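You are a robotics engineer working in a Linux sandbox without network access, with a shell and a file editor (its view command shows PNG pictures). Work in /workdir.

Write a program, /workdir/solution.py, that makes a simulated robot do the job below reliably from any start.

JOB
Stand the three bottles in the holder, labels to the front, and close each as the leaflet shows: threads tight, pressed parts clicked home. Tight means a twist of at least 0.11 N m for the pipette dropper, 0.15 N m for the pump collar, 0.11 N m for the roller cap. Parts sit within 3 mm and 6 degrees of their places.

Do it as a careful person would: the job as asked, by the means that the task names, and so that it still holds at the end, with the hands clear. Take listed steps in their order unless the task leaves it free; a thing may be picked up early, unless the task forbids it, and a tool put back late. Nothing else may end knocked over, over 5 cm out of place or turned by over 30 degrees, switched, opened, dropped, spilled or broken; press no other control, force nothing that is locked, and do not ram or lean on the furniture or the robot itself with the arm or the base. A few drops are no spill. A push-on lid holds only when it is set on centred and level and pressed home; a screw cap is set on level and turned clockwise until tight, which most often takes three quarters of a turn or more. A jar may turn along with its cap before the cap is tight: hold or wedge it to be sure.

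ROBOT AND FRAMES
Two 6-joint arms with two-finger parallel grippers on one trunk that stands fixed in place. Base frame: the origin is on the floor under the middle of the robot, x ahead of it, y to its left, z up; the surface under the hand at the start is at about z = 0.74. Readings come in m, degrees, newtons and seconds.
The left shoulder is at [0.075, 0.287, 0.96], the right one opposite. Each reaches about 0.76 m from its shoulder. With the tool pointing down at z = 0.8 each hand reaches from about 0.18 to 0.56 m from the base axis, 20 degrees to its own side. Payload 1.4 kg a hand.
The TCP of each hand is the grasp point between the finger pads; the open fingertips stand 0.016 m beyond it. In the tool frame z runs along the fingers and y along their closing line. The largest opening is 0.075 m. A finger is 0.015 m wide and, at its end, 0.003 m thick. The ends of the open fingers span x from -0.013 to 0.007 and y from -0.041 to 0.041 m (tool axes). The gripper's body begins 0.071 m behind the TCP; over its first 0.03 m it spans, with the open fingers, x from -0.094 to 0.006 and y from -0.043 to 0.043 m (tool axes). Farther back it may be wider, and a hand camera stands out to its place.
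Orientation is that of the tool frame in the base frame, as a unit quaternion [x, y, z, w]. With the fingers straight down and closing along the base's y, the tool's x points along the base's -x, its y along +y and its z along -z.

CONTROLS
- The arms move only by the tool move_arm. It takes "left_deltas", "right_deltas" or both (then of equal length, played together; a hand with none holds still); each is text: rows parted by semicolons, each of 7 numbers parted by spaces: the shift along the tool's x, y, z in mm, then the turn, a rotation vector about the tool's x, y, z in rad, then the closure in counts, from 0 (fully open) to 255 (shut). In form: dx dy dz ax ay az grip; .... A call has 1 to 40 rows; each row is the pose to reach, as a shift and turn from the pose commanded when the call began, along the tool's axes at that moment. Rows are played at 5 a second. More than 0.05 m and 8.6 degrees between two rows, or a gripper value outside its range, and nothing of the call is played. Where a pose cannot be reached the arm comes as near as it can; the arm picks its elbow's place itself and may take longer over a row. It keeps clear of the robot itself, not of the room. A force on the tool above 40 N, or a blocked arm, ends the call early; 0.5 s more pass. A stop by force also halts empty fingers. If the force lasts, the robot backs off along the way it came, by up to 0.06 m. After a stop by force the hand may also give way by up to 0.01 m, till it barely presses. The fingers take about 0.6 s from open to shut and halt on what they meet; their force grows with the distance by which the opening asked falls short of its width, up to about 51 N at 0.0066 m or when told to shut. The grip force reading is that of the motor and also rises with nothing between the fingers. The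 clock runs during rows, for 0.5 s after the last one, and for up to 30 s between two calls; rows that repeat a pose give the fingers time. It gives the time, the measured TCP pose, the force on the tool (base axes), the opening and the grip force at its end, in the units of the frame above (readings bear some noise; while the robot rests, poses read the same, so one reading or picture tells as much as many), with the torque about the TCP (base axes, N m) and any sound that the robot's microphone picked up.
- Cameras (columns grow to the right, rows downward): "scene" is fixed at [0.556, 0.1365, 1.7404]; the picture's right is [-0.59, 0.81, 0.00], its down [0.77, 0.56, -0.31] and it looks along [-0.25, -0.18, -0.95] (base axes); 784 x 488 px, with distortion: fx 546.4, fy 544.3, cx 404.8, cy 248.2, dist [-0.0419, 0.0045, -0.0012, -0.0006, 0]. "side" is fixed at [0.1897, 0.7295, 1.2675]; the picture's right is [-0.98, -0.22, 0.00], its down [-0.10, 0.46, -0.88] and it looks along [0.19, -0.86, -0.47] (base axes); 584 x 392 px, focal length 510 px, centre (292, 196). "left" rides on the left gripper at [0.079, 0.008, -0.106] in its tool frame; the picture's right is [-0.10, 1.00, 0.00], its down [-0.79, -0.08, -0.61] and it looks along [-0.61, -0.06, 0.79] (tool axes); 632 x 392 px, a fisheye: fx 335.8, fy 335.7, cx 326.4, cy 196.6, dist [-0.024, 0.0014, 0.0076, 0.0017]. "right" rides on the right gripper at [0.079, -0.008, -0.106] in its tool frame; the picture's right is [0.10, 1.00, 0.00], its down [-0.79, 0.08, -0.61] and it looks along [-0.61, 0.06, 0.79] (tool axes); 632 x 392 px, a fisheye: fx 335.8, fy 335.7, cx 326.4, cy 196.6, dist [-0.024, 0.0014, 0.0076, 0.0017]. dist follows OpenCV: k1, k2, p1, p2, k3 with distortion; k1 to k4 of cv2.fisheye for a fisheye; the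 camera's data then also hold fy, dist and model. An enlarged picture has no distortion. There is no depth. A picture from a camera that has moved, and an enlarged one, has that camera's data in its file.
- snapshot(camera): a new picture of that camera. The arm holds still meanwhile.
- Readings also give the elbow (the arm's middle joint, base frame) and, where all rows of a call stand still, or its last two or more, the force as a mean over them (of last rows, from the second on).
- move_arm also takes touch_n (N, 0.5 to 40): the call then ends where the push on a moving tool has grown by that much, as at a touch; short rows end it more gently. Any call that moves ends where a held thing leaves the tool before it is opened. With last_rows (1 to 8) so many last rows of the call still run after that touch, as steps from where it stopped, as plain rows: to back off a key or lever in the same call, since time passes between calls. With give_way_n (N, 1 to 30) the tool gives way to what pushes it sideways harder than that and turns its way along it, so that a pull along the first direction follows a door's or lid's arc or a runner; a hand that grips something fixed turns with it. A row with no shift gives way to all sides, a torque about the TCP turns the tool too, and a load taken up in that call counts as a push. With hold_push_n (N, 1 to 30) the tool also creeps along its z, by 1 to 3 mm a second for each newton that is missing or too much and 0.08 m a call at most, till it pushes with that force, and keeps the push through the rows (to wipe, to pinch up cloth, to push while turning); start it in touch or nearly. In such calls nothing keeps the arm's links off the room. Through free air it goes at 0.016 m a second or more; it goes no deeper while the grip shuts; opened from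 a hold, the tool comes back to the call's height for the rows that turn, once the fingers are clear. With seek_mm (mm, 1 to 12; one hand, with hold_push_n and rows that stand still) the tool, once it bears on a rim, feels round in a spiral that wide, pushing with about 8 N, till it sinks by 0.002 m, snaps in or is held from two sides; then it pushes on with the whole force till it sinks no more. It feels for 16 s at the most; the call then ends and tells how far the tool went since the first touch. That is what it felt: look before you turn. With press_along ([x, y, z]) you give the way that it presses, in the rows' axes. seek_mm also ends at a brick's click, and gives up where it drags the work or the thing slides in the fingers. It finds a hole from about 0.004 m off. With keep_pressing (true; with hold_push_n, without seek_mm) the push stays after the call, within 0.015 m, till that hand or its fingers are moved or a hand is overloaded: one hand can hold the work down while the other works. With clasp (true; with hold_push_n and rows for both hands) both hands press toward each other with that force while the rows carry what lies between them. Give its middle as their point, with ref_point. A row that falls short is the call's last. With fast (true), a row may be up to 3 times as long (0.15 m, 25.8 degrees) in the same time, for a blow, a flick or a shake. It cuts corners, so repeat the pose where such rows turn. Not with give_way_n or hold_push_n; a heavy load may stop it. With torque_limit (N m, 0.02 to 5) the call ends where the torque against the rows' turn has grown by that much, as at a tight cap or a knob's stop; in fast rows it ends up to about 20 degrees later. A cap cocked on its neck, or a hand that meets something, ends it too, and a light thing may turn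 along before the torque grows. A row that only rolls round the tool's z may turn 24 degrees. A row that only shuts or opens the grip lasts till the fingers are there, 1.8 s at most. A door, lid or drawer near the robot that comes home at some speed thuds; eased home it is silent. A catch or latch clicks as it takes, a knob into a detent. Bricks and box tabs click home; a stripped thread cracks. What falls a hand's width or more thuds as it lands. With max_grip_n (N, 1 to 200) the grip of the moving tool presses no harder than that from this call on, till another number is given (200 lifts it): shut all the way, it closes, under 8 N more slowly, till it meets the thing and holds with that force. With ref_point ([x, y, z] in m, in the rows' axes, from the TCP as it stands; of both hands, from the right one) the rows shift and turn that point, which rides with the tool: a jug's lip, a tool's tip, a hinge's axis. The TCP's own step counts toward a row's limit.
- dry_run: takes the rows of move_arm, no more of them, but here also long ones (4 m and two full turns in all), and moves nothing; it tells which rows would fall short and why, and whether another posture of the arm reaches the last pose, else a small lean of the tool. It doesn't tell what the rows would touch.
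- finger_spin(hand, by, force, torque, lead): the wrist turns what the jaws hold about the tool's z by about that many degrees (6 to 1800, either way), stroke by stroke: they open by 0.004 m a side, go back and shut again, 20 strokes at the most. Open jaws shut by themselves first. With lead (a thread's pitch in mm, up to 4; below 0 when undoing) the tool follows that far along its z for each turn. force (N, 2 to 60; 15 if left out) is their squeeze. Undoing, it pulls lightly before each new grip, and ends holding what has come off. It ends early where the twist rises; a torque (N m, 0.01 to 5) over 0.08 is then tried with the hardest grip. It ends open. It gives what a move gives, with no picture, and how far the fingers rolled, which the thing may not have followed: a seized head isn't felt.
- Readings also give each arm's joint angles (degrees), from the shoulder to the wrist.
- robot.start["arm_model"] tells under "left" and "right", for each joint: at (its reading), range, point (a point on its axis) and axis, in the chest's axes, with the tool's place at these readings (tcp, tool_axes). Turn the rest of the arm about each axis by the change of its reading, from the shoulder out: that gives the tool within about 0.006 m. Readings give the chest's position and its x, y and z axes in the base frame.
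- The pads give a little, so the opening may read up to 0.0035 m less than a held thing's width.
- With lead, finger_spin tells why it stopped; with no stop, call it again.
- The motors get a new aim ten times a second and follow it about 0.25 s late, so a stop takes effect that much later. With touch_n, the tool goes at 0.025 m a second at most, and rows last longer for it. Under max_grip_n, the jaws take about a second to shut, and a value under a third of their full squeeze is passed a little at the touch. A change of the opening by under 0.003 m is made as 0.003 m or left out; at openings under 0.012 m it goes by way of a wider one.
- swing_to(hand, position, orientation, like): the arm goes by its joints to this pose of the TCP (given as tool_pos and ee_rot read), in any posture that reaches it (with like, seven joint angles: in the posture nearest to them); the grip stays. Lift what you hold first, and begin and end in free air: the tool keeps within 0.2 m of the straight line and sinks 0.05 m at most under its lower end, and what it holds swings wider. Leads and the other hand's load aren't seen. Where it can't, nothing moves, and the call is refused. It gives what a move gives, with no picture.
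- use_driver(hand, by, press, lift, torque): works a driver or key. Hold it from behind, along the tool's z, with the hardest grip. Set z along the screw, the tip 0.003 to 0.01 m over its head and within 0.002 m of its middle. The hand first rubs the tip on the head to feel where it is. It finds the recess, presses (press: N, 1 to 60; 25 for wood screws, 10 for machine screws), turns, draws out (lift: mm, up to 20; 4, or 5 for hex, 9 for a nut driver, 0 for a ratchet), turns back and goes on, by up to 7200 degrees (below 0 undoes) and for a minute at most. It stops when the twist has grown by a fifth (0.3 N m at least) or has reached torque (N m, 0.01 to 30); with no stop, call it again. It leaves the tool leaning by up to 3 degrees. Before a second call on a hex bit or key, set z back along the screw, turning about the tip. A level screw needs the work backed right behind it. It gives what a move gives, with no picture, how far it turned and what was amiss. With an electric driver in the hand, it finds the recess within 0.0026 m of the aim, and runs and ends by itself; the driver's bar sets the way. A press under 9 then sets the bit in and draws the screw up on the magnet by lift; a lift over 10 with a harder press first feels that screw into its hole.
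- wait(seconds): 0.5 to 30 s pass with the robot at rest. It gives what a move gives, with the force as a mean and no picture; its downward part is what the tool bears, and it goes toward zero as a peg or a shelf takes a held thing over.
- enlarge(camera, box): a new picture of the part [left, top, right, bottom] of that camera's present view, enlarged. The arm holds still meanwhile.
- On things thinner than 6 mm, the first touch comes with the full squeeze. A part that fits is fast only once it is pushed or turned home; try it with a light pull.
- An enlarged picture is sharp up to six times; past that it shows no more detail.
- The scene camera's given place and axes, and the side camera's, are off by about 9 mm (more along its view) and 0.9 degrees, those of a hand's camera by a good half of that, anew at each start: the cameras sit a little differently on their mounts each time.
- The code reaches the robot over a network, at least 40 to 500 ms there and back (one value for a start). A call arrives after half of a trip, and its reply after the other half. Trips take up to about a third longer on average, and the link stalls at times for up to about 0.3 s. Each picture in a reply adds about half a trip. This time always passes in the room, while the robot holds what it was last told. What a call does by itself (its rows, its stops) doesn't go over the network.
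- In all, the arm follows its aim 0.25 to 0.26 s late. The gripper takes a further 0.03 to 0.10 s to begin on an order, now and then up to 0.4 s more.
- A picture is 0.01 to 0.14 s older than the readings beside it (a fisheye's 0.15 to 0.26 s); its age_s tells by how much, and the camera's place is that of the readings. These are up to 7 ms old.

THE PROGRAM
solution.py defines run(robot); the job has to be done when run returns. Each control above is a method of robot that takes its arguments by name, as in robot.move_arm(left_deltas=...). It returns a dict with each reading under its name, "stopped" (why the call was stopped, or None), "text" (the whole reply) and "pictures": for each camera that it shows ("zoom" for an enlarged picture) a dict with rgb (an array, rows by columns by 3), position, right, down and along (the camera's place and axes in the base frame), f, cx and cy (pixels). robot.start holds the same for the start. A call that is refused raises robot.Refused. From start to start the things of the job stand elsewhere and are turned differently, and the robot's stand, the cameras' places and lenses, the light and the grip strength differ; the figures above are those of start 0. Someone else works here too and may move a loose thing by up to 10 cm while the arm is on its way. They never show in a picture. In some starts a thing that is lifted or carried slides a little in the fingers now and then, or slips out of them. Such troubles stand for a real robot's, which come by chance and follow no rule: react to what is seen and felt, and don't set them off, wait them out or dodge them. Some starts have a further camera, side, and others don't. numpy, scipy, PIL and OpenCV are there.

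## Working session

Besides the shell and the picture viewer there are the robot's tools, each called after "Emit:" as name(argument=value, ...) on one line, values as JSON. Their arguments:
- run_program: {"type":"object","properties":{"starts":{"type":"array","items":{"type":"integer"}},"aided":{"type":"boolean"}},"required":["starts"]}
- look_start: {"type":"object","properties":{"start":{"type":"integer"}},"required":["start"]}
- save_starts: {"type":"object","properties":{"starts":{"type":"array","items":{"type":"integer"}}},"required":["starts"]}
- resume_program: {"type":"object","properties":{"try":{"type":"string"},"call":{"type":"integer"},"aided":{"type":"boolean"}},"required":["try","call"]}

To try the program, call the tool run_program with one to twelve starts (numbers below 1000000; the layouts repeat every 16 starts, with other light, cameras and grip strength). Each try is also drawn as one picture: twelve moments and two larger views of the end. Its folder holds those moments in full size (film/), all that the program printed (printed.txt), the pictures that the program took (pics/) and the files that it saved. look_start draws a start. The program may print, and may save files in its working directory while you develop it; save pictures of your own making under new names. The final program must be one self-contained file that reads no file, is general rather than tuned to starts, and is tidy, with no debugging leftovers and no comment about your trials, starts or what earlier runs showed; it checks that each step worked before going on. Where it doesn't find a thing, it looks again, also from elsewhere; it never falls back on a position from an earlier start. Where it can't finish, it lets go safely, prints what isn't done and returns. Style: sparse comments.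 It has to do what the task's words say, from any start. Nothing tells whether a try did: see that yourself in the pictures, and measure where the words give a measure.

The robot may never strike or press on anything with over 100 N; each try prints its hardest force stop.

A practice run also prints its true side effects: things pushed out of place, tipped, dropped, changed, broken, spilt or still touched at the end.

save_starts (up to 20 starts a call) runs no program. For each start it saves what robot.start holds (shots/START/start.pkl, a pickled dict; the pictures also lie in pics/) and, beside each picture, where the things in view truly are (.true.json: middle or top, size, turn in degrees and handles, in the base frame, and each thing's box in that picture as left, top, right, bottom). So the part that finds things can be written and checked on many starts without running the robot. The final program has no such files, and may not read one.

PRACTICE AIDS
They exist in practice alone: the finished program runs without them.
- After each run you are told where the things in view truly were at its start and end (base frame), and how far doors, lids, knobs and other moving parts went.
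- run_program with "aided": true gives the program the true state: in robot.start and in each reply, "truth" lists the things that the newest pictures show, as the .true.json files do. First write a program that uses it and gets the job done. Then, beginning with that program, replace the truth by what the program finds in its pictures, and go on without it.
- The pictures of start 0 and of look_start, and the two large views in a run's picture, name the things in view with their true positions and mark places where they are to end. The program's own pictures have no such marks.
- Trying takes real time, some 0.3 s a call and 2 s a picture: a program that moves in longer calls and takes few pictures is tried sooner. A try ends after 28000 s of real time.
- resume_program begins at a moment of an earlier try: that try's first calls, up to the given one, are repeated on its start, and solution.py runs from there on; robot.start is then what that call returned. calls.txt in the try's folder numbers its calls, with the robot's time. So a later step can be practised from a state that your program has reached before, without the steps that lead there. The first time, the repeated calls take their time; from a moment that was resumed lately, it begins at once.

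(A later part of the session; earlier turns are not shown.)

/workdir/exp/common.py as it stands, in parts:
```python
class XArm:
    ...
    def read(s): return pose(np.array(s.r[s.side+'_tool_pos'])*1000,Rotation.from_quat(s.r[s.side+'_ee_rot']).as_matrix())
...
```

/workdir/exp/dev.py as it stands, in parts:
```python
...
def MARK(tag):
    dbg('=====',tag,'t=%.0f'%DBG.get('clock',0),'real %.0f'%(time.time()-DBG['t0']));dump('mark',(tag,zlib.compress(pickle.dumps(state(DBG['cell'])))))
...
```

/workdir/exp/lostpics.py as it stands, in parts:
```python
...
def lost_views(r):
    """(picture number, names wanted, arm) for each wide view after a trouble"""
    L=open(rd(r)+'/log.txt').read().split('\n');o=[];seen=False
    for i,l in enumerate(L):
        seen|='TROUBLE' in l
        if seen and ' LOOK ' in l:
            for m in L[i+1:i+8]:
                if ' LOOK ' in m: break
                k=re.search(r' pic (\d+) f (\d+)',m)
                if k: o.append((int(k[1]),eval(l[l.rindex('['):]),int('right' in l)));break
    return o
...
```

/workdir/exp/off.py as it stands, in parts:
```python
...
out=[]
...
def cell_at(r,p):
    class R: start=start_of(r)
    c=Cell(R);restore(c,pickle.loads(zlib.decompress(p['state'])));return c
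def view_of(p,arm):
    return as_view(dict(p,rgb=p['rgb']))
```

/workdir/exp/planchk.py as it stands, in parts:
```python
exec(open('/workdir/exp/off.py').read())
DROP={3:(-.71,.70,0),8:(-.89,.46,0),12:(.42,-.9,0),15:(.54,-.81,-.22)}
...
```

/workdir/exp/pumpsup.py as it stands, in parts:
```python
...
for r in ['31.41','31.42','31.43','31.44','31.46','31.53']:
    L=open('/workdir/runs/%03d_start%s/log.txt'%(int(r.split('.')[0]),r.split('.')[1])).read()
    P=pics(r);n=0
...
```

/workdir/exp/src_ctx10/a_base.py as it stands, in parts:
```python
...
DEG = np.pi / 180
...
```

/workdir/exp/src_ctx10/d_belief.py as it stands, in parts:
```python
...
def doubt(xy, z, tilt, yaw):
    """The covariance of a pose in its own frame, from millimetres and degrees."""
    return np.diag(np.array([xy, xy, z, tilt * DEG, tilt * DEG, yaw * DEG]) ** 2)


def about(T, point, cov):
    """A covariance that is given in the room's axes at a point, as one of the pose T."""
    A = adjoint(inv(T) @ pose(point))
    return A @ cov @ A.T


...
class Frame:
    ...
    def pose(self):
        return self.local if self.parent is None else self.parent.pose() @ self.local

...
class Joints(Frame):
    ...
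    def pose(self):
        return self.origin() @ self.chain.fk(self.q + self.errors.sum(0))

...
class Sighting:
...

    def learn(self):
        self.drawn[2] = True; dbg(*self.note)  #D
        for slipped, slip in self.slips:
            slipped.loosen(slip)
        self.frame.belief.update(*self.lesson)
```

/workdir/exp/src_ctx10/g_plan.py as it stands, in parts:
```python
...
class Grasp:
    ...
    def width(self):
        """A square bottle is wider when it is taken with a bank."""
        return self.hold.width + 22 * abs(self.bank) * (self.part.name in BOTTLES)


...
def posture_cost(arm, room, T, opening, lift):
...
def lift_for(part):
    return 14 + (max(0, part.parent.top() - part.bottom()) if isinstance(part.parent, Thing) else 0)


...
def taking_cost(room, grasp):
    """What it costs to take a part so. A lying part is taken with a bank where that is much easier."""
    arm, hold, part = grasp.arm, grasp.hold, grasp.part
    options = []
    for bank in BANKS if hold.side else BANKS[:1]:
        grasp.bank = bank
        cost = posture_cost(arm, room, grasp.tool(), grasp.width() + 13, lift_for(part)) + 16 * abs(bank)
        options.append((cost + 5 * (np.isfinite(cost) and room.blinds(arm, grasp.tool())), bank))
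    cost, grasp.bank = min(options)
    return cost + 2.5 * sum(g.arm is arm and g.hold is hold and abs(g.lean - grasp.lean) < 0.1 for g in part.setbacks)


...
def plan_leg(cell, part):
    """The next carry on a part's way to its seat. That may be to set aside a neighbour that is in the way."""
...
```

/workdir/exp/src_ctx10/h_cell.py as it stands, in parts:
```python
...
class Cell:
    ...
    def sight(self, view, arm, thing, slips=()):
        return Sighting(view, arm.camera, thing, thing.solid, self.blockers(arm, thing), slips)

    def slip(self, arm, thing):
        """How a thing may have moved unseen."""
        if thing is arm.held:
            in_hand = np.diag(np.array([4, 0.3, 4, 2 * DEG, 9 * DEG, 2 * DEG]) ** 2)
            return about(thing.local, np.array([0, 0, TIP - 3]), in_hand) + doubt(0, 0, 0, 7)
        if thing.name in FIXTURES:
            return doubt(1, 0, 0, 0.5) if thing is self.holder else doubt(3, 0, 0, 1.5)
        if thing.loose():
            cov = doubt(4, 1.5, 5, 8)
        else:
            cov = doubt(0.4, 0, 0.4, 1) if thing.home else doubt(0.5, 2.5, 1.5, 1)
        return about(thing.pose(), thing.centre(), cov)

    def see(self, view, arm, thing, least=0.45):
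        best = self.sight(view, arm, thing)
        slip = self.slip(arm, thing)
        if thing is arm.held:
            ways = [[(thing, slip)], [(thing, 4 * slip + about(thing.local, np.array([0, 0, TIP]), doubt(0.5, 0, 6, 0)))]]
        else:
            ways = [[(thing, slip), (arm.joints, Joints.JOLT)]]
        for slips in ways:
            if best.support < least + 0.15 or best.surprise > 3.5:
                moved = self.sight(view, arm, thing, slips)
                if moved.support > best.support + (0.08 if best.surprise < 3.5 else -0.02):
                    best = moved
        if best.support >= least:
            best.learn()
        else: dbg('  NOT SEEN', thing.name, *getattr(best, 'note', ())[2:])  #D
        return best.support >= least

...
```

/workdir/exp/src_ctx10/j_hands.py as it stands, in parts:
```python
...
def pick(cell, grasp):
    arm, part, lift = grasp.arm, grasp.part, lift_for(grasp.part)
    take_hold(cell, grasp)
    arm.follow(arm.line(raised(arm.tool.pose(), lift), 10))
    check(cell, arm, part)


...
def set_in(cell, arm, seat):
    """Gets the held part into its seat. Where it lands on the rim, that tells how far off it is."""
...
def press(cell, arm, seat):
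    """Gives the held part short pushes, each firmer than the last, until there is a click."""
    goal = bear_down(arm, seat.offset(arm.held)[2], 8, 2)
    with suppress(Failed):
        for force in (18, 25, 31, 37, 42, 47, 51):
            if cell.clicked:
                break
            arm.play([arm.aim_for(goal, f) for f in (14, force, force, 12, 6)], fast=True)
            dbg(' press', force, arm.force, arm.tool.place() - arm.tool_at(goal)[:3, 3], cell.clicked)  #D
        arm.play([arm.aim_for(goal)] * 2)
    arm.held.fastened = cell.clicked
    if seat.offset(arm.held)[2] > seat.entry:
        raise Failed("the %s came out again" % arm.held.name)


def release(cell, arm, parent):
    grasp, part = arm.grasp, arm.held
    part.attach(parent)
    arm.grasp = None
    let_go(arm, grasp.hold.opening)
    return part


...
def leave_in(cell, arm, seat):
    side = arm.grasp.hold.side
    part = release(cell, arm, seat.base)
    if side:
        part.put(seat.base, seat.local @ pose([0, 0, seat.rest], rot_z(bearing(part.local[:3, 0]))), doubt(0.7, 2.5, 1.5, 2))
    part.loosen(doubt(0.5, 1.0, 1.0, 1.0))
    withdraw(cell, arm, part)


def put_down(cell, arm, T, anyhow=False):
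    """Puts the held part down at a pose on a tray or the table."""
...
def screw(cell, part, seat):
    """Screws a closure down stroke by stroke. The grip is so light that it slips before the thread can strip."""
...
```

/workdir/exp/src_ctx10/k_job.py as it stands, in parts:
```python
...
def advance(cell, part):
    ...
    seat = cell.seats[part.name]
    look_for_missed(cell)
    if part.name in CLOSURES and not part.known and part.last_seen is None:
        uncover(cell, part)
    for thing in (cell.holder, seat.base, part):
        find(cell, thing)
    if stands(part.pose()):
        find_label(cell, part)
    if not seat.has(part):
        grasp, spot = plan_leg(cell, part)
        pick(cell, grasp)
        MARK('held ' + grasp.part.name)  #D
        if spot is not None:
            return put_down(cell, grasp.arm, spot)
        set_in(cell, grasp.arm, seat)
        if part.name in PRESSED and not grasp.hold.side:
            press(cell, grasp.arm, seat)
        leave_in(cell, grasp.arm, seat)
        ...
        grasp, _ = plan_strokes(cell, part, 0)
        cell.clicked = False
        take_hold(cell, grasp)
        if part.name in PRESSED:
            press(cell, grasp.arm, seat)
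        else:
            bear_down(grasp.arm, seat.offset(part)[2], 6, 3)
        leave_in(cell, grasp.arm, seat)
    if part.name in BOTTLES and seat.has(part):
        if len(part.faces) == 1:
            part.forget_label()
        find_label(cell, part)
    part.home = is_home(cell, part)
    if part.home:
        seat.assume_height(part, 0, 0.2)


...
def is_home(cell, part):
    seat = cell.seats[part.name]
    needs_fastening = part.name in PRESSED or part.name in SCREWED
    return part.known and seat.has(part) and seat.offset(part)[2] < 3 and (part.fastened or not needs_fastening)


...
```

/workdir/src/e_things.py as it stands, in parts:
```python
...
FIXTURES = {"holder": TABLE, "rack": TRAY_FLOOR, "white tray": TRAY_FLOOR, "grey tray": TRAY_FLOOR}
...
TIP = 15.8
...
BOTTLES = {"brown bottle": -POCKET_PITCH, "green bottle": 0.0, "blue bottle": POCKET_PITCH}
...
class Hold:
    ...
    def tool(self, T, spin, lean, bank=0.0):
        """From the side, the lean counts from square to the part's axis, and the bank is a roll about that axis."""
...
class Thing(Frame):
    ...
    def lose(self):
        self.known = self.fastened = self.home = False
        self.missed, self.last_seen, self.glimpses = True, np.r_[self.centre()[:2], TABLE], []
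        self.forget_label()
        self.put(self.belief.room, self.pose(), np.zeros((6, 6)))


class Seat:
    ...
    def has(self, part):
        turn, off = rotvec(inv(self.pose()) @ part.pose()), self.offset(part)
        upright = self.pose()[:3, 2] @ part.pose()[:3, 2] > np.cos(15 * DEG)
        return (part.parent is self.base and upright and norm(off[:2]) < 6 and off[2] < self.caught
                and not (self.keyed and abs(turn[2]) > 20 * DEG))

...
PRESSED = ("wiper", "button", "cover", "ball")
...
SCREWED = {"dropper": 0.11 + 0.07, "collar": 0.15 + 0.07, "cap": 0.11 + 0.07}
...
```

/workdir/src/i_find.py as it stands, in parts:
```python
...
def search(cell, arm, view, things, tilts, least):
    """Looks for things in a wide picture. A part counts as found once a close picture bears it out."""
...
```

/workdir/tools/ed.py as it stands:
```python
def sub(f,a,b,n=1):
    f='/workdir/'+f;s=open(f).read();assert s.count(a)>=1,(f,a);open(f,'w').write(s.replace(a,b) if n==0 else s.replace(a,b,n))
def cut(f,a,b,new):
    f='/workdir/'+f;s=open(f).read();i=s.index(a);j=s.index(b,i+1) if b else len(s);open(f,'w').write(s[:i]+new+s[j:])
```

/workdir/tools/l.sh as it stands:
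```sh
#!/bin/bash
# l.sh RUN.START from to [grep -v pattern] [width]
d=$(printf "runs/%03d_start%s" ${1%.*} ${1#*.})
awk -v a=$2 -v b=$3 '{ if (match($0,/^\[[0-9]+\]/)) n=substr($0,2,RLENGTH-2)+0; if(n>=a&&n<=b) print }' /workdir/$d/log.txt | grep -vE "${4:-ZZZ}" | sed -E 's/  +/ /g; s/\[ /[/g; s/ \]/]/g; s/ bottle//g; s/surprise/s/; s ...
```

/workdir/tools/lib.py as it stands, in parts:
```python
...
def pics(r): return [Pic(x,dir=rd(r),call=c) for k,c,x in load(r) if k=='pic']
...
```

View /workdir/v/c.jpg

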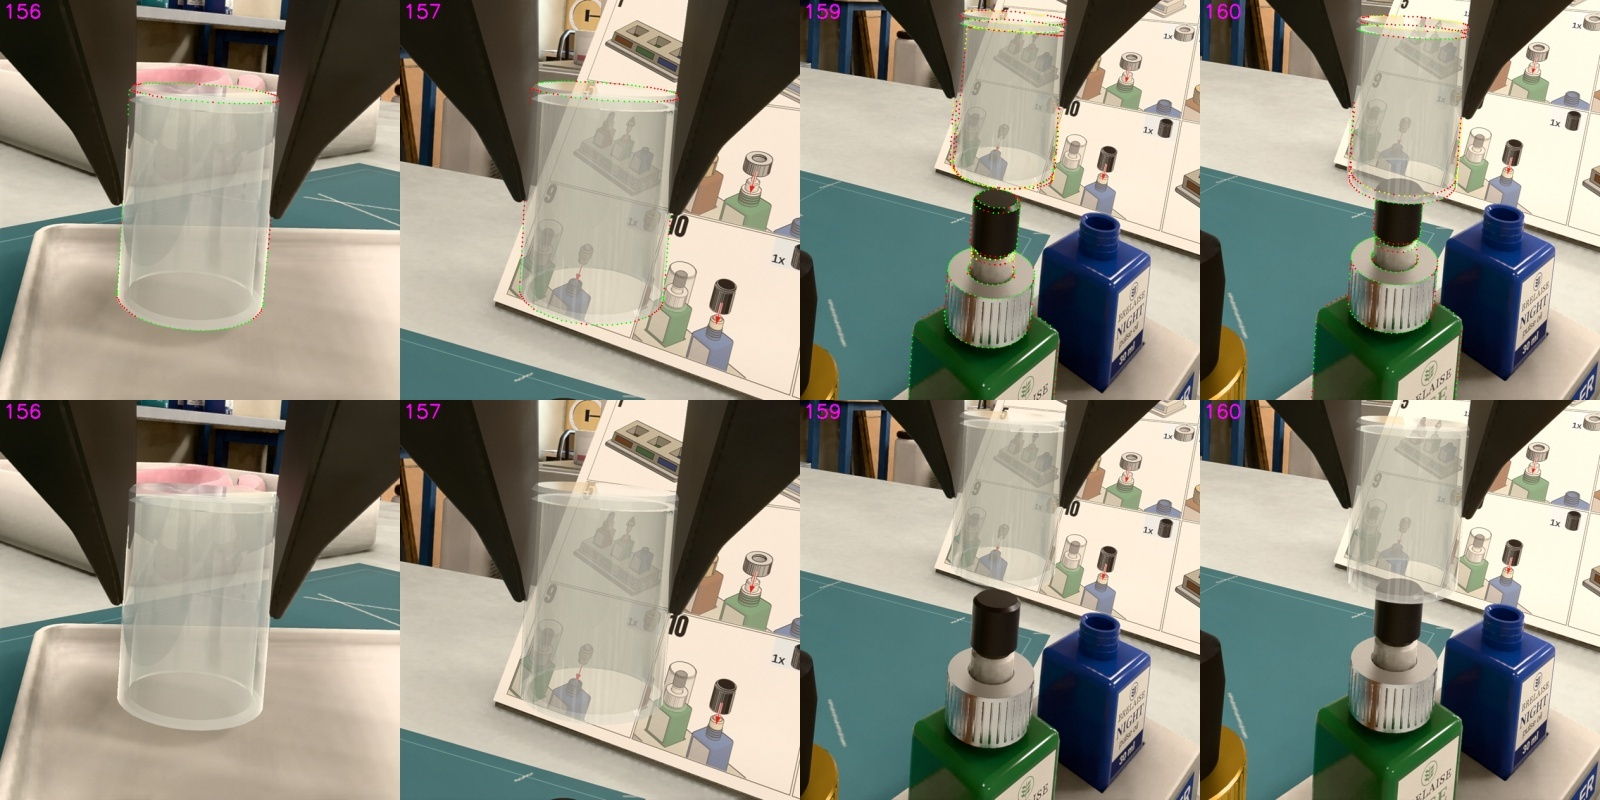

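```bash
cd /workdir && cat > tools/heldslips.py <<'EOF'
import re,glob,sys
for d in sorted(glob.glob('runs/0*_start*')):
    n=int(d[5:8])
    if n<int(sys.argv[1]): continue
    try: L=open(d+'/log.txt').read().split('\n')
    except: continue
    held=None
    for i,l in enumerate(L):
        m=re.search(r'===== (held|over) (.*?) t=',l)
        if m: held=m.group(2)
        elif '=====' in l or ' left ' in l[:14] or 'put down' in l or ' down ' in l[:14]: held=None
        if held and 'fit '+held+' SLIP' in l:
            prev=[x for x in L[max(0,i-8):i] if re.search('swung|rubbed',x)]
            s=re.sub(r' +',' ',l);s=s.replace('[ ','[').replace('surprise','s').replace(' bottle','').replace(' SLIP','').replace('fit ','');print(d[6:8]+'.'+d[14:],s.split('size')[0][:100],'contact'*bool(prev))
EOF
python3 tools/heldslips.py 26 | grep -v "^35.31"
```

```text
27.53 [41] brown sup 0.73 weak 0.53 n 228 s 0.5 [-0.32 -0.25 0.2 -0.33 -0.01 -3.08]  
28.63 [72] green sup 0.81 weak 0.69 n 385 s 0.9 [0.02 1.18 -0.69 1.17 -0.51 1.71]  
30.44 [79] brown sup 0.76 weak 0.53 n 413 s 0.8 [-0.28 1.48 -2.26 1.1 0.34 -0.39]  
30.50 [359] cover sup 0.77 weak 0.58 n 338 s 0.7 [-0.29 -0.44 2.64 0.28 -0.12 0.05]  
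30.50 [377] cover sup 0.49 weak 0.26 n 268 s 2.2 [-7.65 -9.53 3.78 -12.1 9.07 -0.29]  contact
30.50 [380] cover sup 0.61 weak 0.33 n 239 s 2.2 [-4.76 -4.44 -2. -11.12 11.09 0.61]  
30.53 [95] brown sup 0.66 weak 0.46 n 365 s 1.2 [0.17 1.83 0.51 1.31 -0.55 3.37]  
30.53 [196] brown sup 0.67 weak 0.50 n 329 s 1.4 [-11.14 -4.89 0.53 -4.1 9.58 2.34]  contact
30.53 [213] brown sup 0.75 weak 0.56 n 319 s 0.7 [-6.62 -3.38 0.37 -2.63 5.14 1.3 ]  contact
30.53 [229] brown sup 0.74 weak 0.50 n 272 s 0.5 [-3.9 -1.57 0.05 -1.25 3.05 1.92]  contact
30.63 [94] blue sup 0.78 weak 0.46 n 386 s 1.2 [-0.81 2.3 -2.94 2.09 0.21 1.82]  
30.63 [171] dropper sup 0.80 weak 0.61 n 258 s 2.3 [6.73 8.14 1.35 0.3 -0.48 1.19]  
30.63 [291] pump sup 0.53 weak 0.36 n 457 s 0.7 [0.14 1.65 -1.35 1.6 -0.29 0.14]  
31.41 [129] blue sup 0.65 weak 0.54 n 257 s 0.4 [-1.28 -0.38 0.77 -0.35 1.76 0.6 ]  contact
31.42 [119] blue sup 0.73 weak 0.48 n 421 s 1.0 [-0.02 -1.71 -3.72 -1.24 -0.01 0.22]  
31.43 [91] green sup 0.71 weak 0.63 n 421 s 0.9 [-0.35 0.5 -3.61 0.26 0.42 -0.18]  
31.43 [358] collar sup 0.74 weak 0.38 n 300 s 0.5 [-1.2 0.02 0.31 -0.25 3.21 -0.06]  contact
31.43 [566] cap sup 0.69 weak 0.34 n 375 s 0.9 [-0.71 -0.74 -3.46 -1.07 1.07 0.35]  
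31.44 [74] green sup 0.79 weak 0.69 n 338 s 0.8 [-0.14 0.67 -2.17 0.56 0.03 0.93]  
31.53 [46] brown sup 0.84 weak 0.69 n 417 s 1.1 [1.08 2.47 -3.47 1.21 -1.04 -0.14]  
32.51 [486] cap sup 0.71 weak 0.59 n 290 s 0.2 [0.24 0.26 0.06 0.84 -0.92 -0.06]  contact
32.54 [287] collar sup 0.82 weak 0.55 n 302 s 0.2 [0.19 0.03 0.17 0.06 -1.75 -0.02]  contact
33.1 [77] brown sup 0.67 weak 0.55 n 343 s 0.7 [-0.17 -1.11 1. -1.07 -0.26 0.19]  
33.1 [82] brown sup 0.47 weak 0.16 n 212 s 1.8 [-8.53 0.28 -3.28 -0.49 -2.11 0.51]  
33.2 [344] blue sup 0.71 weak 0.30 n 164 s 1.7 [-8.64 -0.13 -4.15 -0.19 -1.8 0.04]  
33.3 [173] blue sup 0.72 weak 0.42 n 439 s 1.8 [-0.52 -0.89 -6.5 0.17 0.33 0.69]  
33.8 [469] blue sup 0.51 weak 0.37 n 208 s 2.2 [-7.76 -4.08 -2.63 5.23 8.43 1.03]  
34.3 [242] green sup 0.77 weak 0.57 n 451 s 0.8 [-0.1 -0.02 -3.22 0.27 0.08 0.31]  
34.4 [122] brown sup 0.70 weak 0.57 n 344 s 0.3 [0.21 1.96 -0.14 1.44 -0.22 -0.64]  contact
35.20 [451] cover sup 0.62 weak 0.41 n 207 s 0.9 [4.26 3.78 -3.29 -0.86 0.6 -0.44]  
35.23 [42] brown sup 0.70 weak 0.47 n 446 s 1.3 [0.09 0.14 -5. -0.44 -0.18 0.28]  
35.23 [153] blue sup 0.62 weak 0.47 n 180 s 1.3 [9.26 0.07 -1.63 0.32 -7.43 -2.76]  
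35.23 [435] cover sup 0.56 weak 0.22 n 214 s 2.5 [6.69 -0.47 2.74 0.24 -1.16 0.44]  contact
35.23 [438] cover sup 0.48 weak 0.18 n 216 s 1.1 [2.57 0.12 0.64 -0.25 -0.06 0.32]  
35.23 [801] cover sup 0.86 weak 0.77 n 329 s 1.0 [1.16 0.13 -3.46 0.29 -1.05 -0.05]  
35.23 [829] cover sup 0.84 weak 0.77 n 301 s 0.5 [-0.25 -0. -1.93 0. 0.44 -0.03]  
35.23 [849] cover sup 0.83 weak 0.60 n 301 s 0.6 [-0.1 0.02 -2.22 0.01 0.37 -0.01]  
35.34 [364] cover sup 0.72 weak 0.48 n 213 s 2.1 [-14.55 -17.35 8.65 -23.54 21.2 1.98]  contact
35.34 [367] cover sup 0.53 weak 0.36 n 140 s 1.7 [0.37 0.26 3.19 -2.69 1.14 -1.05]  
35.34 [369] cover sup 0.70 weak 0.25 n 143 s 0.7 [-0.14 -0.58 1.15 3.09 -1.85 1.6 ]  
```

```bash
cd /workdir && bash tools/l.sh 35.34 357 392 'settle|fit holder|TEXT|turn |fit pump|fit button|fit collar|fit green|NOT SEEN (pump|button)|close in|PLAN' 175 | head -44; bash tools/l.sh 30.63 169 173 'settle' 150 | head
```

```text
[359] pic 129 f 771
[359] fit cover sup 0.82 weak 0.65 n 247 s 0.2 [-0.02 -0. 0.02 0.02 -0. 0.]
[359] line up [0.36 -1.02] aim [0. 0.] gap 27.516 tilt [3.75 -3.13 0.02] <cover [399 -193 858 909] y-121 t5> <green [392 -194 754 828] y-174 t0>
[361] pic 130 f 771
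[361] fit cover sup 0.82 weak 0.63 n 248 s 0.3 [-0.02 0. 0.02 0.03 0. 0.]
[361] line up [0.57 -0.14] aim [0. 0.] gap 27.848 tilt [4. -2.93 0.13] <cover [399 -192 858 910] y-121 t5> <green [392 -194 754 828] y-174 t0>
[362] swung in [-26.18 -4.67 28.76] entry 17.500 [-2.4 -0.3 7.6] lag [0.03 2.48 1.57 2.99 -0.04 -0.]
[363] rubbed [-29.53 -4.27 29.65]
[364] pic 131 f 702
[364] fit cover SLIP sup 0.72 weak 0.48 n 213 s 2.1 [-14.55 -17.35 8.65 -23.54 21.2 1.98]
[364] seen [-7.03 -1.39 35.89] <cover [409 -189 841 903] y-116 t25> <green [392 -194 754 828] y-173 t0>
[364] resting [9.78 3.95] expected [0.57 -0.14]
[367] pic 132 f 651
[367] fit cover SLIP sup 0.53 weak 0.36 n 140 s 1.7 [0.37 0.26 3.19 -2.69 1.14 -1.05]
[367] line up [0.59 -0.69] aim [0. 0.] gap 38.588 tilt [2.6 -2.57 -1.21] <cover [396 -194 871 924] y-120 t8> <green [391 -194 754 828] y-173 t0>
[369] pic 133 f 651
[369] fit cover SLIP sup 0.70 weak 0.25 n 143 s 0.7 [-0.14 -0.58 1.15 3.09 -1.85 1.6]
[369] line up [-0.4 -0.34] aim [0. 0.] gap 40.842 tilt [6.07 -4.39 -0.15] <cover [396 -193 872 925] y-119 t8> <green [391 -194 754 828] y-173 t0>
[373] pic 134 f 643
[373] fit cover sup 0.62 weak 0.20 n 152 s 0.9 [-0.1 -0.14 0.12 0.01 -0.02 0.02]
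[373] line up [0.25 0.] aim [0. 0.] gap 39.219 tilt [5.63 -4.28 0.03] <cover [397 -193 871 923] y-120 t7> <green [391 -194 754 828] y-173 t0>
[374] swung in [-4.14 -0.61 16.02] entry 17.500 [-6.1 -2.4 4.4] lag [-0.01 1.38 -0.26 2.02 0.09 -0.01]
[375] rubbed [-5.11 -0.26 15.75]
[376] pic 135 f 676
[376] fit cover sup 0.59 weak 0.34 n 196 s 3.1 [-0.25 -0.44 0.33 -0.01 0.11 0.15]
[376] seen [0.1 -0.2 16.3] <cover [393 -194 833 881] y-120 t2> <green [393 -194 754 830] y-172 t4>
[376] resting [-0.34 0.12] expected [0.25 0.]
[379] pic 136 f 643
[379] fit cover sup 0.57 weak 0.36 n 178 s 1.5 [-0.11 -0.17 0.11 -0.15 0.1 0.01]
[379] line up [3.25 0.06] aim [0.89 -0.26] gap 35.267 tilt [4.33 -2.48 0.17] <cover [401 -192 867 918] y-120 t5> <green [392 -194 754 828] y-172 t0>
[382] pic 137 f 640
[382] fit cover sup 0.55 weak 0.36 n 178 s 0.8 [-0.06 -0. 0.07 0.01 0.03 0.02]
[382] line up [1.15 -1.72] aim [0.89 -0.26] gap 35.841 tilt [5.07 -3.64 -1.97] <cover [399 -194 867 919] y-121 t6> <green [392 -194 754 828] y-172 t0>
[385] pic 138 f 646
[385] fit cover sup 0.56 weak 0.43 n 178 s 0.9 [-0.07 -0.09 0.08 -0.02 0.01 0.01]
[385] line up [0.19 0.88] aim [0.89 -0.26] gap 27.036 tilt [3.65 -2.8 0.34] <cover [396 -192 859 910] y-119 t4> <green [392 -194 754 828] y-172 t0>
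[387] pic 139 f 640
[387] fit cover sup 0.57 weak 0.42 n 178 s 0.4 [-0.03 -0.05 0.03 -0.01 0.01 0.01]
[387] line up [0.77 0.52] aim [0.89 -0.26] gap 27.827 tilt [3.69 -3.02 0.15] <cover [397 -192 860 910] y-119 t5> <green [392 -194 754 828] y-172 t0>
[388] swung in [1.7 0.58 7.62] entry 17.500 [-4.3 -0.2 2.4] lag [0.12 0.65 -0.23 0.58 -0.1 -0.04]
[389] pic 140 f 693
[389] fit cover sup 0.73 weak 0.50 n 193 s 1.3 [-0.11 -0.05 0.08 -0.02 0.09 0.02]
[389] seen [0.09 0.19 8.34] <cover [388 -195 824 872] y-119 t2> <green [390 -195 754 829] y-172 t3>
[390] down [-1.63 0.12 2.04] [0.7 1.8 1.1] <cover [390 -195 818 866] y-119 t2> <green [391 -195 754 829] y-172 t1>
[171] pic 69 f 644
[171] fit dropper SLIP sup 0.80 weak 0.61 n 258 s 2.3 [6.73 8.14 1.35 0.3 -0.48 1.19]
[171] left dropper [467.74 -210.1 760.72] [-111.11 28.58 111.63] <droppe [433 -181 740 773] y-117 t90>
[171] ===== wiper t=343 real 473
[171] PLAN direct wiper inf here 4.507 there 0.900
[171] PLAN wiper 12.020 right h 12 lean 34.000 spin 0.000 via (array([396.05, -273.78, 743.98]), np.float64(5.759586531581287))
[173] pic 70 f 1318
[173] NOT SEEN wiper sup 0.25 weak 0.08 n 208 s 1.5 [0.97 -0.25 1.31 -0.81 -0.47 -0.01]
[173] TROUBLE the wiper isn't where it should be
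```

```bash
cd /workdir && cat > tools/swings.py <<'EOF'
import re,glob,sys,collections
R=collections.defaultdict(list)
for d in sorted(glob.glob('runs/0*_start*')):
    n=int(d[5:8])
    if n<int(sys.argv[1]): continue
    try: L=open(d+'/log.txt').read().split('\n')
    except: continue
    cur=None
    for l in L:
        m=re.search(r'===== over (.*?) t=',l)
        if m: cur=[m.group(1),0,0,d[6:8]+'.'+d[14:]];R[m.group(1).split()[-1]].append(cur)
        elif '=====' in l: cur=None
        elif cur and 'swung in' in l: cur[1]+=1
        elif cur and 'line up' in l: cur[2]+=1
for k,v in R.items():
    print(k,len(v),'swings',sorted(collections.Counter(x[1] for x in v).items()),'bad',[x[3]+':%d'%x[1] for x in v if x[1]>=3])
EOF
python3 tools/swings.py 29
```

```text
bottle 98 swings [(1, 95), (4, 2), (8, 1)] bad ['30.53:4', '32.55:8', '33.15:4']
wiper 22 swings [(1, 18), (2, 3), (3, 1)] bad ['30.53:3']
dropper 21 swings [(1, 20), (4, 1)] bad ['30.53:4']
pump 22 swings [(1, 22)] bad []
collar 22 swings [(1, 22)] bad []
button 21 swings [(1, 18), (2, 2), (3, 1)] bad ['32.61:3']
cover 26 swings [(1, 18), (2, 2), (3, 1), (4, 1), (8, 4)] bad ['35.20:8', '35.23:4', '35.23:8', '35.23:8', '35.23:8', '35.34:3']
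ball 19 swings [(1, 16), (2, 3)] bad []
cap 19 swings [(1, 19)] bad []
```

```bash
cd /workdir && cat exp/off.py && sed -n 1,40p src/c_vision.py | grep -n -A22 "class Fit"
```

```text
import sys; sys.path.insert(0,'/workdir')
from tools.lib import *
import os,json,time
SRC=sorted(glob.glob('/workdir/src/*.py'))
for f in SRC: exec(compile(open(f).read(),f,'exec'),globals())
exec(open('/workdir/exp/dev.py').read().split("def MARK")[0])
out=[]
def dbg(*a): out.append(' '.join('%.2f'%x if isinstance(x,(float,np.floating)) else str(x) for x in a))
def dump(*a): pass
def MARK(*a): pass
RUNS=['16','17.0','17.3','17.20','17.5','17.23','17.8','17.28','17.9','17.26']
def start_of(r):
    s=[x for k,c,x in load(r) if k=='start'][0]
    for p in s['pictures'].values(): p['rgb']=np.zeros((392,632,3),np.uint8)
    return s
def cell_at(r,p):
    class R: start=start_of(r)
    c=Cell(R);restore(c,pickle.loads(zlib.decompress(p['state'])));return c
def view_of(p,arm):
    return as_view(dict(p,rgb=p['rgb']))
6:class Fit:
7-    """A pose in the camera's frame, what the picture tells of it, and the share of its edges that were found,
8-    in all and on its weakest side."""
9-
10-    def __init__(self, T, info, hits, outward):
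11-        self.T, self.info, self.count = T, info, len(hits)
12-        self.support = float(hits.sum() / max(self.count, 1))
13-        sides = np.arange(8) * np.pi / 4
14-        weights = np.maximum(outward @ [np.cos(sides), np.sin(sides)], 0) ** 6
15-        shares = (hits @ weights + 0.3) / (weights.sum(0) + 1)
16-        self.weakest = float(shares[weights.sum(0) > 2].min(initial=self.support))
17-
18-
19-class View:
20-    """An undistorted picture. Poses that its methods take are in the camera's frame."""
21-
22-    def __init__(self, rgb, f, centre):
23-        self.rgb, self.f, self.centre = np.asarray(rgb, np.float32), f, centre
24-        self.size = np.array(self.rgb.shape[1::-1])
25-        self.maps = {}
26-        self.soft = cv2.GaussianBlur(self.rgb, (0, 0), 1.0)
27-        self.gx = cv2.Sobel(self.soft, cv2.CV_32F, 1, 0, scale=0.125)
28-        self.gy = cv2.Sobel(self.soft, cv2.CV_32F, 0, 1, scale=0.125)
```

```bash
cd /workdir && cp -r src exp/src_ctx11a && cat > /tmp/e1.py <<'EOF'
import sys; sys.path.insert(0,'/workdir')
from tools.ed import *
cut('src/h_cell.py','''        if thing is arm.held:
            in_hand = np.diag(''','''        if thing.name in FIXTURES:
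            return doubt(1, 0, 0, 0.5)''','''        if thing is arm.held:
            down = -arm.tool.pose()[2, :3] * [1, 0, 1]
            slide = np.diag([1.2, 0.3, 1.2]) ** 2 + 16 * np.outer(down, down)
            in_hand = block_diag(slide, np.diag(np.array([2, 9, 2]) * DEG) ** 2)
            return about(thing.local, np.array([0, 0, TIP - 3]), in_hand) + doubt(0, 0, 0, 7)
''')
sub('src/h_cell.py','''                if moved.support > best.support + (0.08 if best.surprise < 3.5 else -0.02):
                    best = moved''','''                if moved.beats(best) and (thing is not arm.held or moved.fit.weakest > 0.27):
                    best = moved''')
sub('src/d_belief.py','''    def learn(self):''','''    def beats(self, other):
        """A fit over less of the outline counts for less."""
        share = min(1.0, self.fit.count / other.fit.count / 0.85) if self.support and other.support else 1.0
        return self.support * share > max(0.0, other.support + (0.08 if other.surprise < 3.5 else -0.02))

    def learn(self):''')
EOF
cat tools/ed.py; python3 /tmp/e1.py; sed -n 60,72p src/h_cell.py
cat > exp/slipchk.py <<'EOF'
exec(open('/workdir/exp/off.py').read())
import re
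def pics_of(r): return {p['n']:p for p in pics(r)}
for r in sys.argv[1:]:
    d='runs/%03d_start%s'%(int(r.split('.')[0]),r.split('.')[1]);L=open(d+'/log.txt').read().split('\n');P=None;held=None;n=None;order=[]
    for l in L:
        m=re.search(r'===== (held|over) (.*?) t=',l)
        if m: held=m.group(2)
        elif '=====' in l or ' left ' in l[:14] or 'put down' in l or ' down ' in l[:14]: held=None
        m=re.search(r' pic (\d+)',l)
        if m: n=int(m.group(1));order=[]
        m=re.search(r'(?:fit|NOT SEEN) (.*?) +(SLIP)? *sup',l)
        if m and m.group(1)!=held: order.append(m.group(1))
        elif m and held and m.group(2) and 'NOT' not in l:
            P=P or pics_of(r);p=P[n]
            if not p.get('state'): continue
            c=cell_at(r,p);arm=[a for a in c.arms if a.held];
            if not arm: continue
            arm=arm[0];v=view_of(p,arm)
            for o in order: c.see(v,arm,c.things[o])
            t=arm.held;s0=c.sight(v,arm,t);out.clear();c.see(v,arm,t)
            f=lambda s:re.sub(r' +',' ',s).replace('surprise','s').replace(' bottle','').split('size')[0]
            old=f(l.split('SLIP')[1]);new=f(out[-1].split(held)[1]) if out else ''
            print(r,n,held[:6],'| plain %.2f %.2f n%d s%.1f'%(s0.support,s0.fit.weakest,s0.fit.count,s0.surprise),'| old',old[5:22],'| new','NOT'*('NOT' in out[-1]),re.sub(r'(\d\.\d)\d',r'\1',new.replace('sup ','').replace('weak ','')))
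EOF
python3 exp/slipchk.py 35.20 35.31 35.34 35.23 31.41 31.42 31.43 31.44 31.53 33.1 33.2 33.3 33.8 34.3 34.4 2>&1 | cut -c1-170
```

```text
def sub(f,a,b,n=1):
    f='/workdir/'+f;s=open(f).read();assert s.count(a)>=1,(f,a);open(f,'w').write(s.replace(a,b) if n==0 else s.replace(a,b,n))
def cut(f,a,b,new):
    f='/workdir/'+f;s=open(f).read();i=s.index(a);j=s.index(b,i+1) if b else len(s);open(f,'w').write(s[:i]+new+s[j:])
        return things + [(Fingers(arm.width, 0.6), inv(arm.camera.local))]

    def sight(self, view, arm, thing, slips=()):
        return Sighting(view, arm.camera, thing, thing.solid, self.blockers(arm, thing), slips)

    def slip(self, arm, thing):
        """How a thing may have moved unseen."""
        if thing is arm.held:
            down = -arm.tool.pose()[2, :3] * [1, 0, 1]
            slide = np.diag([1.2, 0.3, 1.2]) ** 2 + 16 * np.outer(down, down)
            in_hand = block_diag(slide, np.diag(np.array([2, 9, 2]) * DEG) ** 2)
            return about(thing.local, np.array([0, 0, TIP - 3]), in_hand) + doubt(0, 0, 0, 7)
        if thing.name in FIXTURES:
35.20 159 cover | plain 0.52 0.42 n212 s1.9 | old 0.62 weak 0.41 n  | new   SLIP 0.6 0.3 n 206 s 2.6 [ 4.1 3.6 -3.2 -0.8 0.6 0.3] 
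35.31 99 wiper | plain 0.57 0.46 n317 s0.5 | old 0.81 weak 0.02 n  | new   0.5 0.4 n 317 s 0.5 [-0.1 -0.0 0.0 -0.0 -0.0 0. ] 
35.31 100 wiper | plain 0.00 0.06 n359 s13.7 | old 0.56 weak 0.15 n  | new NOT  0.1 0.0 n 359 s 13.7 [-6.1 3.5 -1.5 0.1 -0.0 -6.7] 
35.31 101 wiper | plain 0.00 0.01 n362 s11.5 | old 0.53 weak 0.08 n  | new NOT  0.4 0.0 n 362 s 11.5 [ 0.6 0.1 -1.2 0.4 0.2 0.1] 
35.31 102 wiper | plain 0.00 0.03 n344 s15.9 | old 0.56 weak 0.15 n  | new NOT  0.4 0.0 n 344 s 15.9 [ 0.6 0.1 -1.6 -0.0 0.4 -0.0] 
35.31 103 wiper | plain 0.00 0.08 n335 s17.4 | old 0.56 weak 0.09 n  | new NOT  0.5 0.0 n 335 s 17.4 [ 0.6 -0.3 -1.7 -0.0 0.5 -0.1] 
35.31 104 wiper | plain 0.56 0.10 n333 s5.6 | old 0.55 weak 0.10 n  | new   0.5 0.1 n 333 s 5.6 [-0.1 0.2 -0.5 -0.1 0.1 -0.3 ] 
35.31 105 wiper | plain 0.34 0.20 n234 s4.7 | old 0.72 weak 0.19 n  | new NOT  0.3 0.2 n 234 s 4.7 [ 0.0 0.0 0.4 -0.1 -0.0 -0.2] 
35.34 131 cover | plain 0.20 0.04 n206 s0.8 | old 0.72 weak 0.48 n  | new   SLIP 0.6 0.4 n 213 s 2.0 [-11.3 -13.6 2.5 -24.0 19.2 0.0] 
35.34 132 cover | plain 0.40 0.05 n219 s2.4 | old 0.53 weak 0.36 n  | new   SLIP 0.4 0.3 n 204 s 4.6 [ 5.9 9.7 0.5 1.1 -0.9 -9.2] 
35.34 133 cover | plain 0.58 0.16 n165 s1.0 | old 0.70 weak 0.25 n  | new   SLIP 0.7 0.4 n 140 s 1.4 [-0.3 -0.8 1.2 3.1 -1.7 1.8] 
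35.23 23 brown  | plain 0.00 0.44 n444 s8.4 | old 0.70 weak 0.47 n  | new   SLIP 0.7 0.4 n 446 s 1.3 [ 0.0 0.1 -4.9 -0.4 -0.1 0.2] 
35.23 65 blue b | plain 0.55 0.34 n196 s2.7 | old 0.62 weak 0.47 n  | new   SLIP 0.7 0.4 n 193 s 1.7 [ 8.5 -0.5 0.5 -0.4 -7.3 -0.2] 
35.23 158 cover | plain 0.44 0.29 n212 s0.7 | old 0.56 weak 0.22 n  | new NOT  0.4 0.2 n 212 s 0.7 [-0.0 -0.0 -0.0 -0.0 0.0 -0. ] 
35.23 159 cover | plain 0.00 0.21 n215 s8.4 | old 0.48 weak 0.18 n  | new NOT  0.4 0.2 n 215 s 8.4 [ 1.2 0.0 1.0 -0.2 -0.1 0.0] 
35.23 297 cover | plain 0.85 0.75 n330 s5.3 | old 0.86 weak 0.77 n  | new   SLIP 0.8 0.7 n 331 s 1.0 [ 1.1 0.1 -3.4 0.2 -1.0 -0.1] 
35.23 309 cover | plain 0.60 0.13 n303 s3.7 | old 0.84 weak 0.77 n  | new   SLIP 0.8 0.7 n 301 s 0.5 [-0.2 -0.0 -1.9 -0. 0.4 -0.0] 
35.23 318 cover | plain 0.60 0.12 n303 s4.5 | old 0.83 weak 0.60 n  | new   SLIP 0.8 0.5 n 301 s 0.5 [-0.1 0.0 -2.2 0.0 0.3 -0.0] 
31.41 58 blue b | plain 0.53 0.42 n262 s0.3 | old 0.65 weak 0.54 n  | new   SLIP 0.6 0.5 n 258 s 0.4 [-1.2 -0.3 0.7 -0.3 1.7 0.5] 
31.42 52 blue b | plain 0.69 0.41 n419 s5.9 | old 0.73 weak 0.48 n  | new   SLIP 0.7 0.4 n 421 s 1.0 [-0.0 -1.6 -3.7 -1.2 -0.0 0.2] 
31.43 40 green  | plain 0.71 0.57 n420 s5.5 | old 0.71 weak 0.63 n  | new   SLIP 0.7 0.6 n 420 s 0.9 [-0.4 0.4 -3.5 0.2 0.5 -0.0] 
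31.43 129 collar | plain 0.43 0.24 n299 s2.6 | old 0.74 weak 0.38 n  | new   SLIP 0.7 0.4 n 302 s 0.7 [-1.1 0.0 0.2 -0.2 3.2 -0.0] 
31.43 193 cap | plain 0.68 0.34 n375 s6.8 | old 0.69 weak 0.34 n  | new   SLIP 0.6 0.3 n 375 s 1.0 [-0.6 -0.7 -3.4 -1.0 1.0 0.3] 
31.44 37 green  | plain 0.77 0.66 n340 s4.3 | old 0.79 weak 0.69 n  | new   SLIP 0.7 0.6 n 339 s 0.8 [-0.1 0.6 -2.1 0.5 0.0 0.9] 
31.53 24 brown  | plain 0.77 0.56 n411 s6.8 | old 0.84 weak 0.69 n  | new   SLIP 0.8 0.6 n 419 s 1.4 [ 1.0 2.4 -3.4 1.2 -1.0 -0.1] 
33.1 34 brown  | plain 0.58 0.33 n339 s0.4 | old 0.67 weak 0.55 n  | new   SLIP 0.6 0.5 n 344 s 0.7 [-0.1 -1.1 1.0 -1.0 -0.2 0.1] 
33.3 64 blue b | plain 0.45 0.13 n443 s5.8 | old 0.72 weak 0.42 n  | new   SLIP 0.7 0.4 n 439 s 1.9 [-0.5 -0.8 -6.5 0.1 0.3 0.7 ] 
34.3 96 green  | plain 0.76 0.58 n461 s5.8 | old 0.77 weak 0.57 n  | new   SLIP 0.7 0.5 n 451 s 0.8 [-0.1 -0.0 -3.2 0.2 0.0 0.3 ] 
34.4 53 brown  | plain 0.60 0.52 n321 s0.5 | old 0.70 weak 0.57 n  | new   SLIP 0.6 0.4 n 334 s 0.5 [ 0.4 1.3 -0.0 1.0 -0.3 -0.9] 
```

```bash
cd /workdir && cat > /tmp/e2.py <<'EOF'
import sys; sys.path.insert(0,'/workdir')
from tools.ed import *
cut('src/d_belief.py','''    def beats(self, other):''','''    def learn(self):''','''    def beats(self, other, least):
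        """A fit counts for less if it is of less of the outline, or is less likely than another that would do."""
        share = min(1.0, self.fit.count / other.fit.count / 0.85) if self.support and other.support else 1.0
        margin = 0.06 + 0.02 * (self.surprise ** 2 - other.surprise ** 2) * (other.support >= least)
        return self.support * share > other.support + max(margin, -0.02)

''')
sub('src/h_cell.py','moved.beats(best)','moved.beats(best, least)')
# fastened survives a loss of sight
sub('src/e_things.py','self.known = self.fastened = self.home = False\n        self.missed, self.last_seen','self.known = self.home = False\n        self.missed, self.last_seen')
cut('src/k_job.py','''    if not seat.has(part):
        grasp, spot''','''    if part.name in BOTTLES and seat.has(part):''','''    part.fastened &= bool(seat.has(part))
    if part.name in SCREWED and seat.has(part):
        screw(cell, part, seat)
    elif not is_home(cell, part):
        grasp, spot = plan_leg(cell, part)
        pick(cell, grasp)
        MARK('held ' + grasp.part.name)  #D
        if spot is not None:
            return put_down(cell, grasp.arm, spot)
        set_in(cell, grasp.arm, seat)
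        if part.name in PRESSED and not grasp.hold.side:
            press(cell, grasp.arm, seat)
        leave_in(cell, grasp.arm, seat)
''')
sub('src/j_hands.py','''    arm.held.fastened = cell.clicked
''','')
sub('src/j_hands.py','''    part = release(cell, arm, seat.base)
''','''    part = release(cell, arm, seat.base)
    part.fastened = cell.clicked and part.name in PRESSED
''')
sub('src/g_plan.py','''        cost = posture_cost(arm, room, grasp.tool(), grasp.width() + 13, lift_for(part)) + 16 * abs(bank)
''','''        openings = grasp.width() + np.array([13, 1][:1 + hold.side])
        cost = max(posture_cost(arm, room, grasp.tool(), opening, lift_for(part)) for opening in openings) + 16 * abs(bank)
''')
EOF
python3 /tmp/e2.py; python3 exp/slipchk.py 35.20 35.34 35.23 31.41 31.44 33.1 34.4 2>&1 | cut -c1-130 | sed 's/| old[^|]*//'; cat exp/planchk.py | head -40
```

```text
35.20 159 cover | plain 0.52 0.42 n212 s1.9 | new   SLIP 0.5 0.4 n 212 s 1.0 [-0.1 0.3 -0. -0.0 0.1 -0.1] 
35.34 131 cover | plain 0.20 0.04 n206 s0.8 | new   SLIP 0.6 0.4 n 213 s 2.0 [-11.3 -13.6 2.5 -24.0 19.2 0
35.34 132 cover | plain 0.40 0.05 n219 s2.4 | new   SLIP 0.4 0.3 n 204 s 4.6 [ 5.9 9.7 0.5 1.1 -0.9 -9.2] 
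35.34 133 cover | plain 0.58 0.16 n165 s1.0 | new   SLIP 0.7 0.4 n 140 s 1.4 [-0.3 -0.8 1.2 3.1 -1.7 1.8] 
35.23 23 brown  | plain 0.00 0.44 n444 s8.4 | new   SLIP 0.7 0.4 n 446 s 1.3 [ 0.0 0.1 -4.9 -0.4 -0.1 0.2]
35.23 65 blue b | plain 0.55 0.34 n196 s2.7 | new   SLIP 0.7 0.4 n 193 s 1.7 [ 8.5 -0.5 0.5 -0.4 -7.3 -0.2
35.23 158 cover | plain 0.44 0.29 n212 s0.7 | new   SLIP 0.5 0.3 n 206 s 2.2 [ 2.9 -0.0 1.2 0.2 -0.6 0.0] 
35.23 159 cover | plain 0.00 0.21 n215 s8.4 | new NOT  0.4 0.2 n 215 s 8.4 [ 1.2 0.0 1.0 -0.2 -0.1 0.0] 
35.23 297 cover | plain 0.85 0.75 n330 s5.3 | new   SLIP 0.8 0.7 n 331 s 1.0 [ 1.1 0.1 -3.4 0.2 -1.0 -0.1]
35.23 309 cover | plain 0.60 0.13 n303 s3.7 | new   SLIP 0.8 0.7 n 301 s 0.5 [-0.2 -0.0 -1.9 -0. 0.4 -0.0]
35.23 318 cover | plain 0.60 0.12 n303 s4.5 | new   SLIP 0.8 0.5 n 301 s 0.5 [-0.1 0.0 -2.2 0.0 0.3 -0.0] 
31.41 58 blue b | plain 0.53 0.42 n262 s0.3 | new   SLIP 0.6 0.5 n 258 s 0.4 [-1.2 -0.3 0.7 -0.3 1.7 0.5] 
31.44 37 green  | plain 0.77 0.66 n340 s4.3 | new   SLIP 0.7 0.6 n 339 s 0.8 [-0.1 0.6 -2.1 0.5 0.0 0.9] 
33.1 34 brown  | plain 0.58 0.33 n339 s0.4 | new   SLIP 0.6 0.5 n 344 s 0.7 [-0.1 -1.1 1.0 -1.0 -0.2 0.1] 
34.4 53 brown  | plain 0.60 0.52 n321 s0.5 | new   SLIP 0.6 0.4 n 334 s 0.5 [ 0.4 1.3 -0.0 1.0 -0.3 -0.9] 
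exec(open('/workdir/exp/off.py').read())
DROP={3:(-.71,.70,0),8:(-.89,.46,0),12:(.42,-.9,0),15:(.54,-.81,-.22)}
def fake(st):
    class R: start=pickle.load(open(f'/workdir/shots/{st}/start.pkl','rb'))
    c=Cell(R);DBG['truth']={}
    for s in (st,st+16,st+32):
      for f in glob.glob(f'/workdir/shots/{s}/pics/*.true.json'):
        j=json.load(open(f))
        for t in (j if isinstance(j,list) else j['things']):
            if t['name'] in NAMES: DBG['truth'].setdefault(NAMES[t['name']],t)
    from_truth(c);th=c.things;g=th['grey tray'];g.known=True;g.local=th['rack'].local@pose([0,-72,0]);th['pump'].attach(th['rack'])
    if st in DROP:
        z=unit(DROP[st]);x=unit(np.cross(UP,z));th['dropper'].local=pose(np.array(DBG['truth']['dropper']['centre'])*1000,np.c_[x,np.cross(z,x),z])@pose([0,0,-49.5])
    if st==15: th['wiper'].local=pose([476,-166,751],rot_z(-161*DEG)@rot([0,71*DEG,0]))@pose([0,0,-6.6])
    return c
def f(l): return l[5:].replace('None','').replace('array','').replace('np.float64','')
for st in map(int,sys.argv[2:]):
    c=fake(st);th=c.things;print('--',st,[n for n in th if not th[n].known]);t0=time.time();line=[]
    for n in(*BOTTLES,*CLOSURES):
        p=th[n];seat=c.seats[n]
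        for leg in range(5*(p.known and(sys.argv[1]=='all' or n in sys.argv[1]))):
            out.clear()
            try: g,spot=plan_leg(c,p)
            except Failed as e: line.append('FAIL '+str(e));break
            cost=[float(l.split(g.part.name)[1].split()[0]) for l in out if l.startswith('PLAN '+g.part.name)][0 if g.part is p else -1]
            line.append('%s:%s%d%s/%.0f%s'%(g.part.name[:5],g.arm.side[0],round(g.lean/DEG),'h%d s%d'%(g.hold.height,g.spin/DEG) if g.hold.side else 'N'*(g.hold.cost>0),cost,'>' if spot is not None else''))
            if spot is None: break
            g.part.put(c.belief.room,spot,np.zeros((6,6)))
        p.put(seat.base,seat.local,np.zeros((6,6)));p.known=p.home=True
        if n in SCREWED and sys.argv[1]=='all': g,sw=plan_strokes(c,p,np.pi);line.append('(%s%d %d)'%(g.arm.side[0],round(g.lean/DEG),round(sw/DEG)))
    print('  ',' '.join(line),'%.0fs'%(time.time()-t0),flush=True)
```

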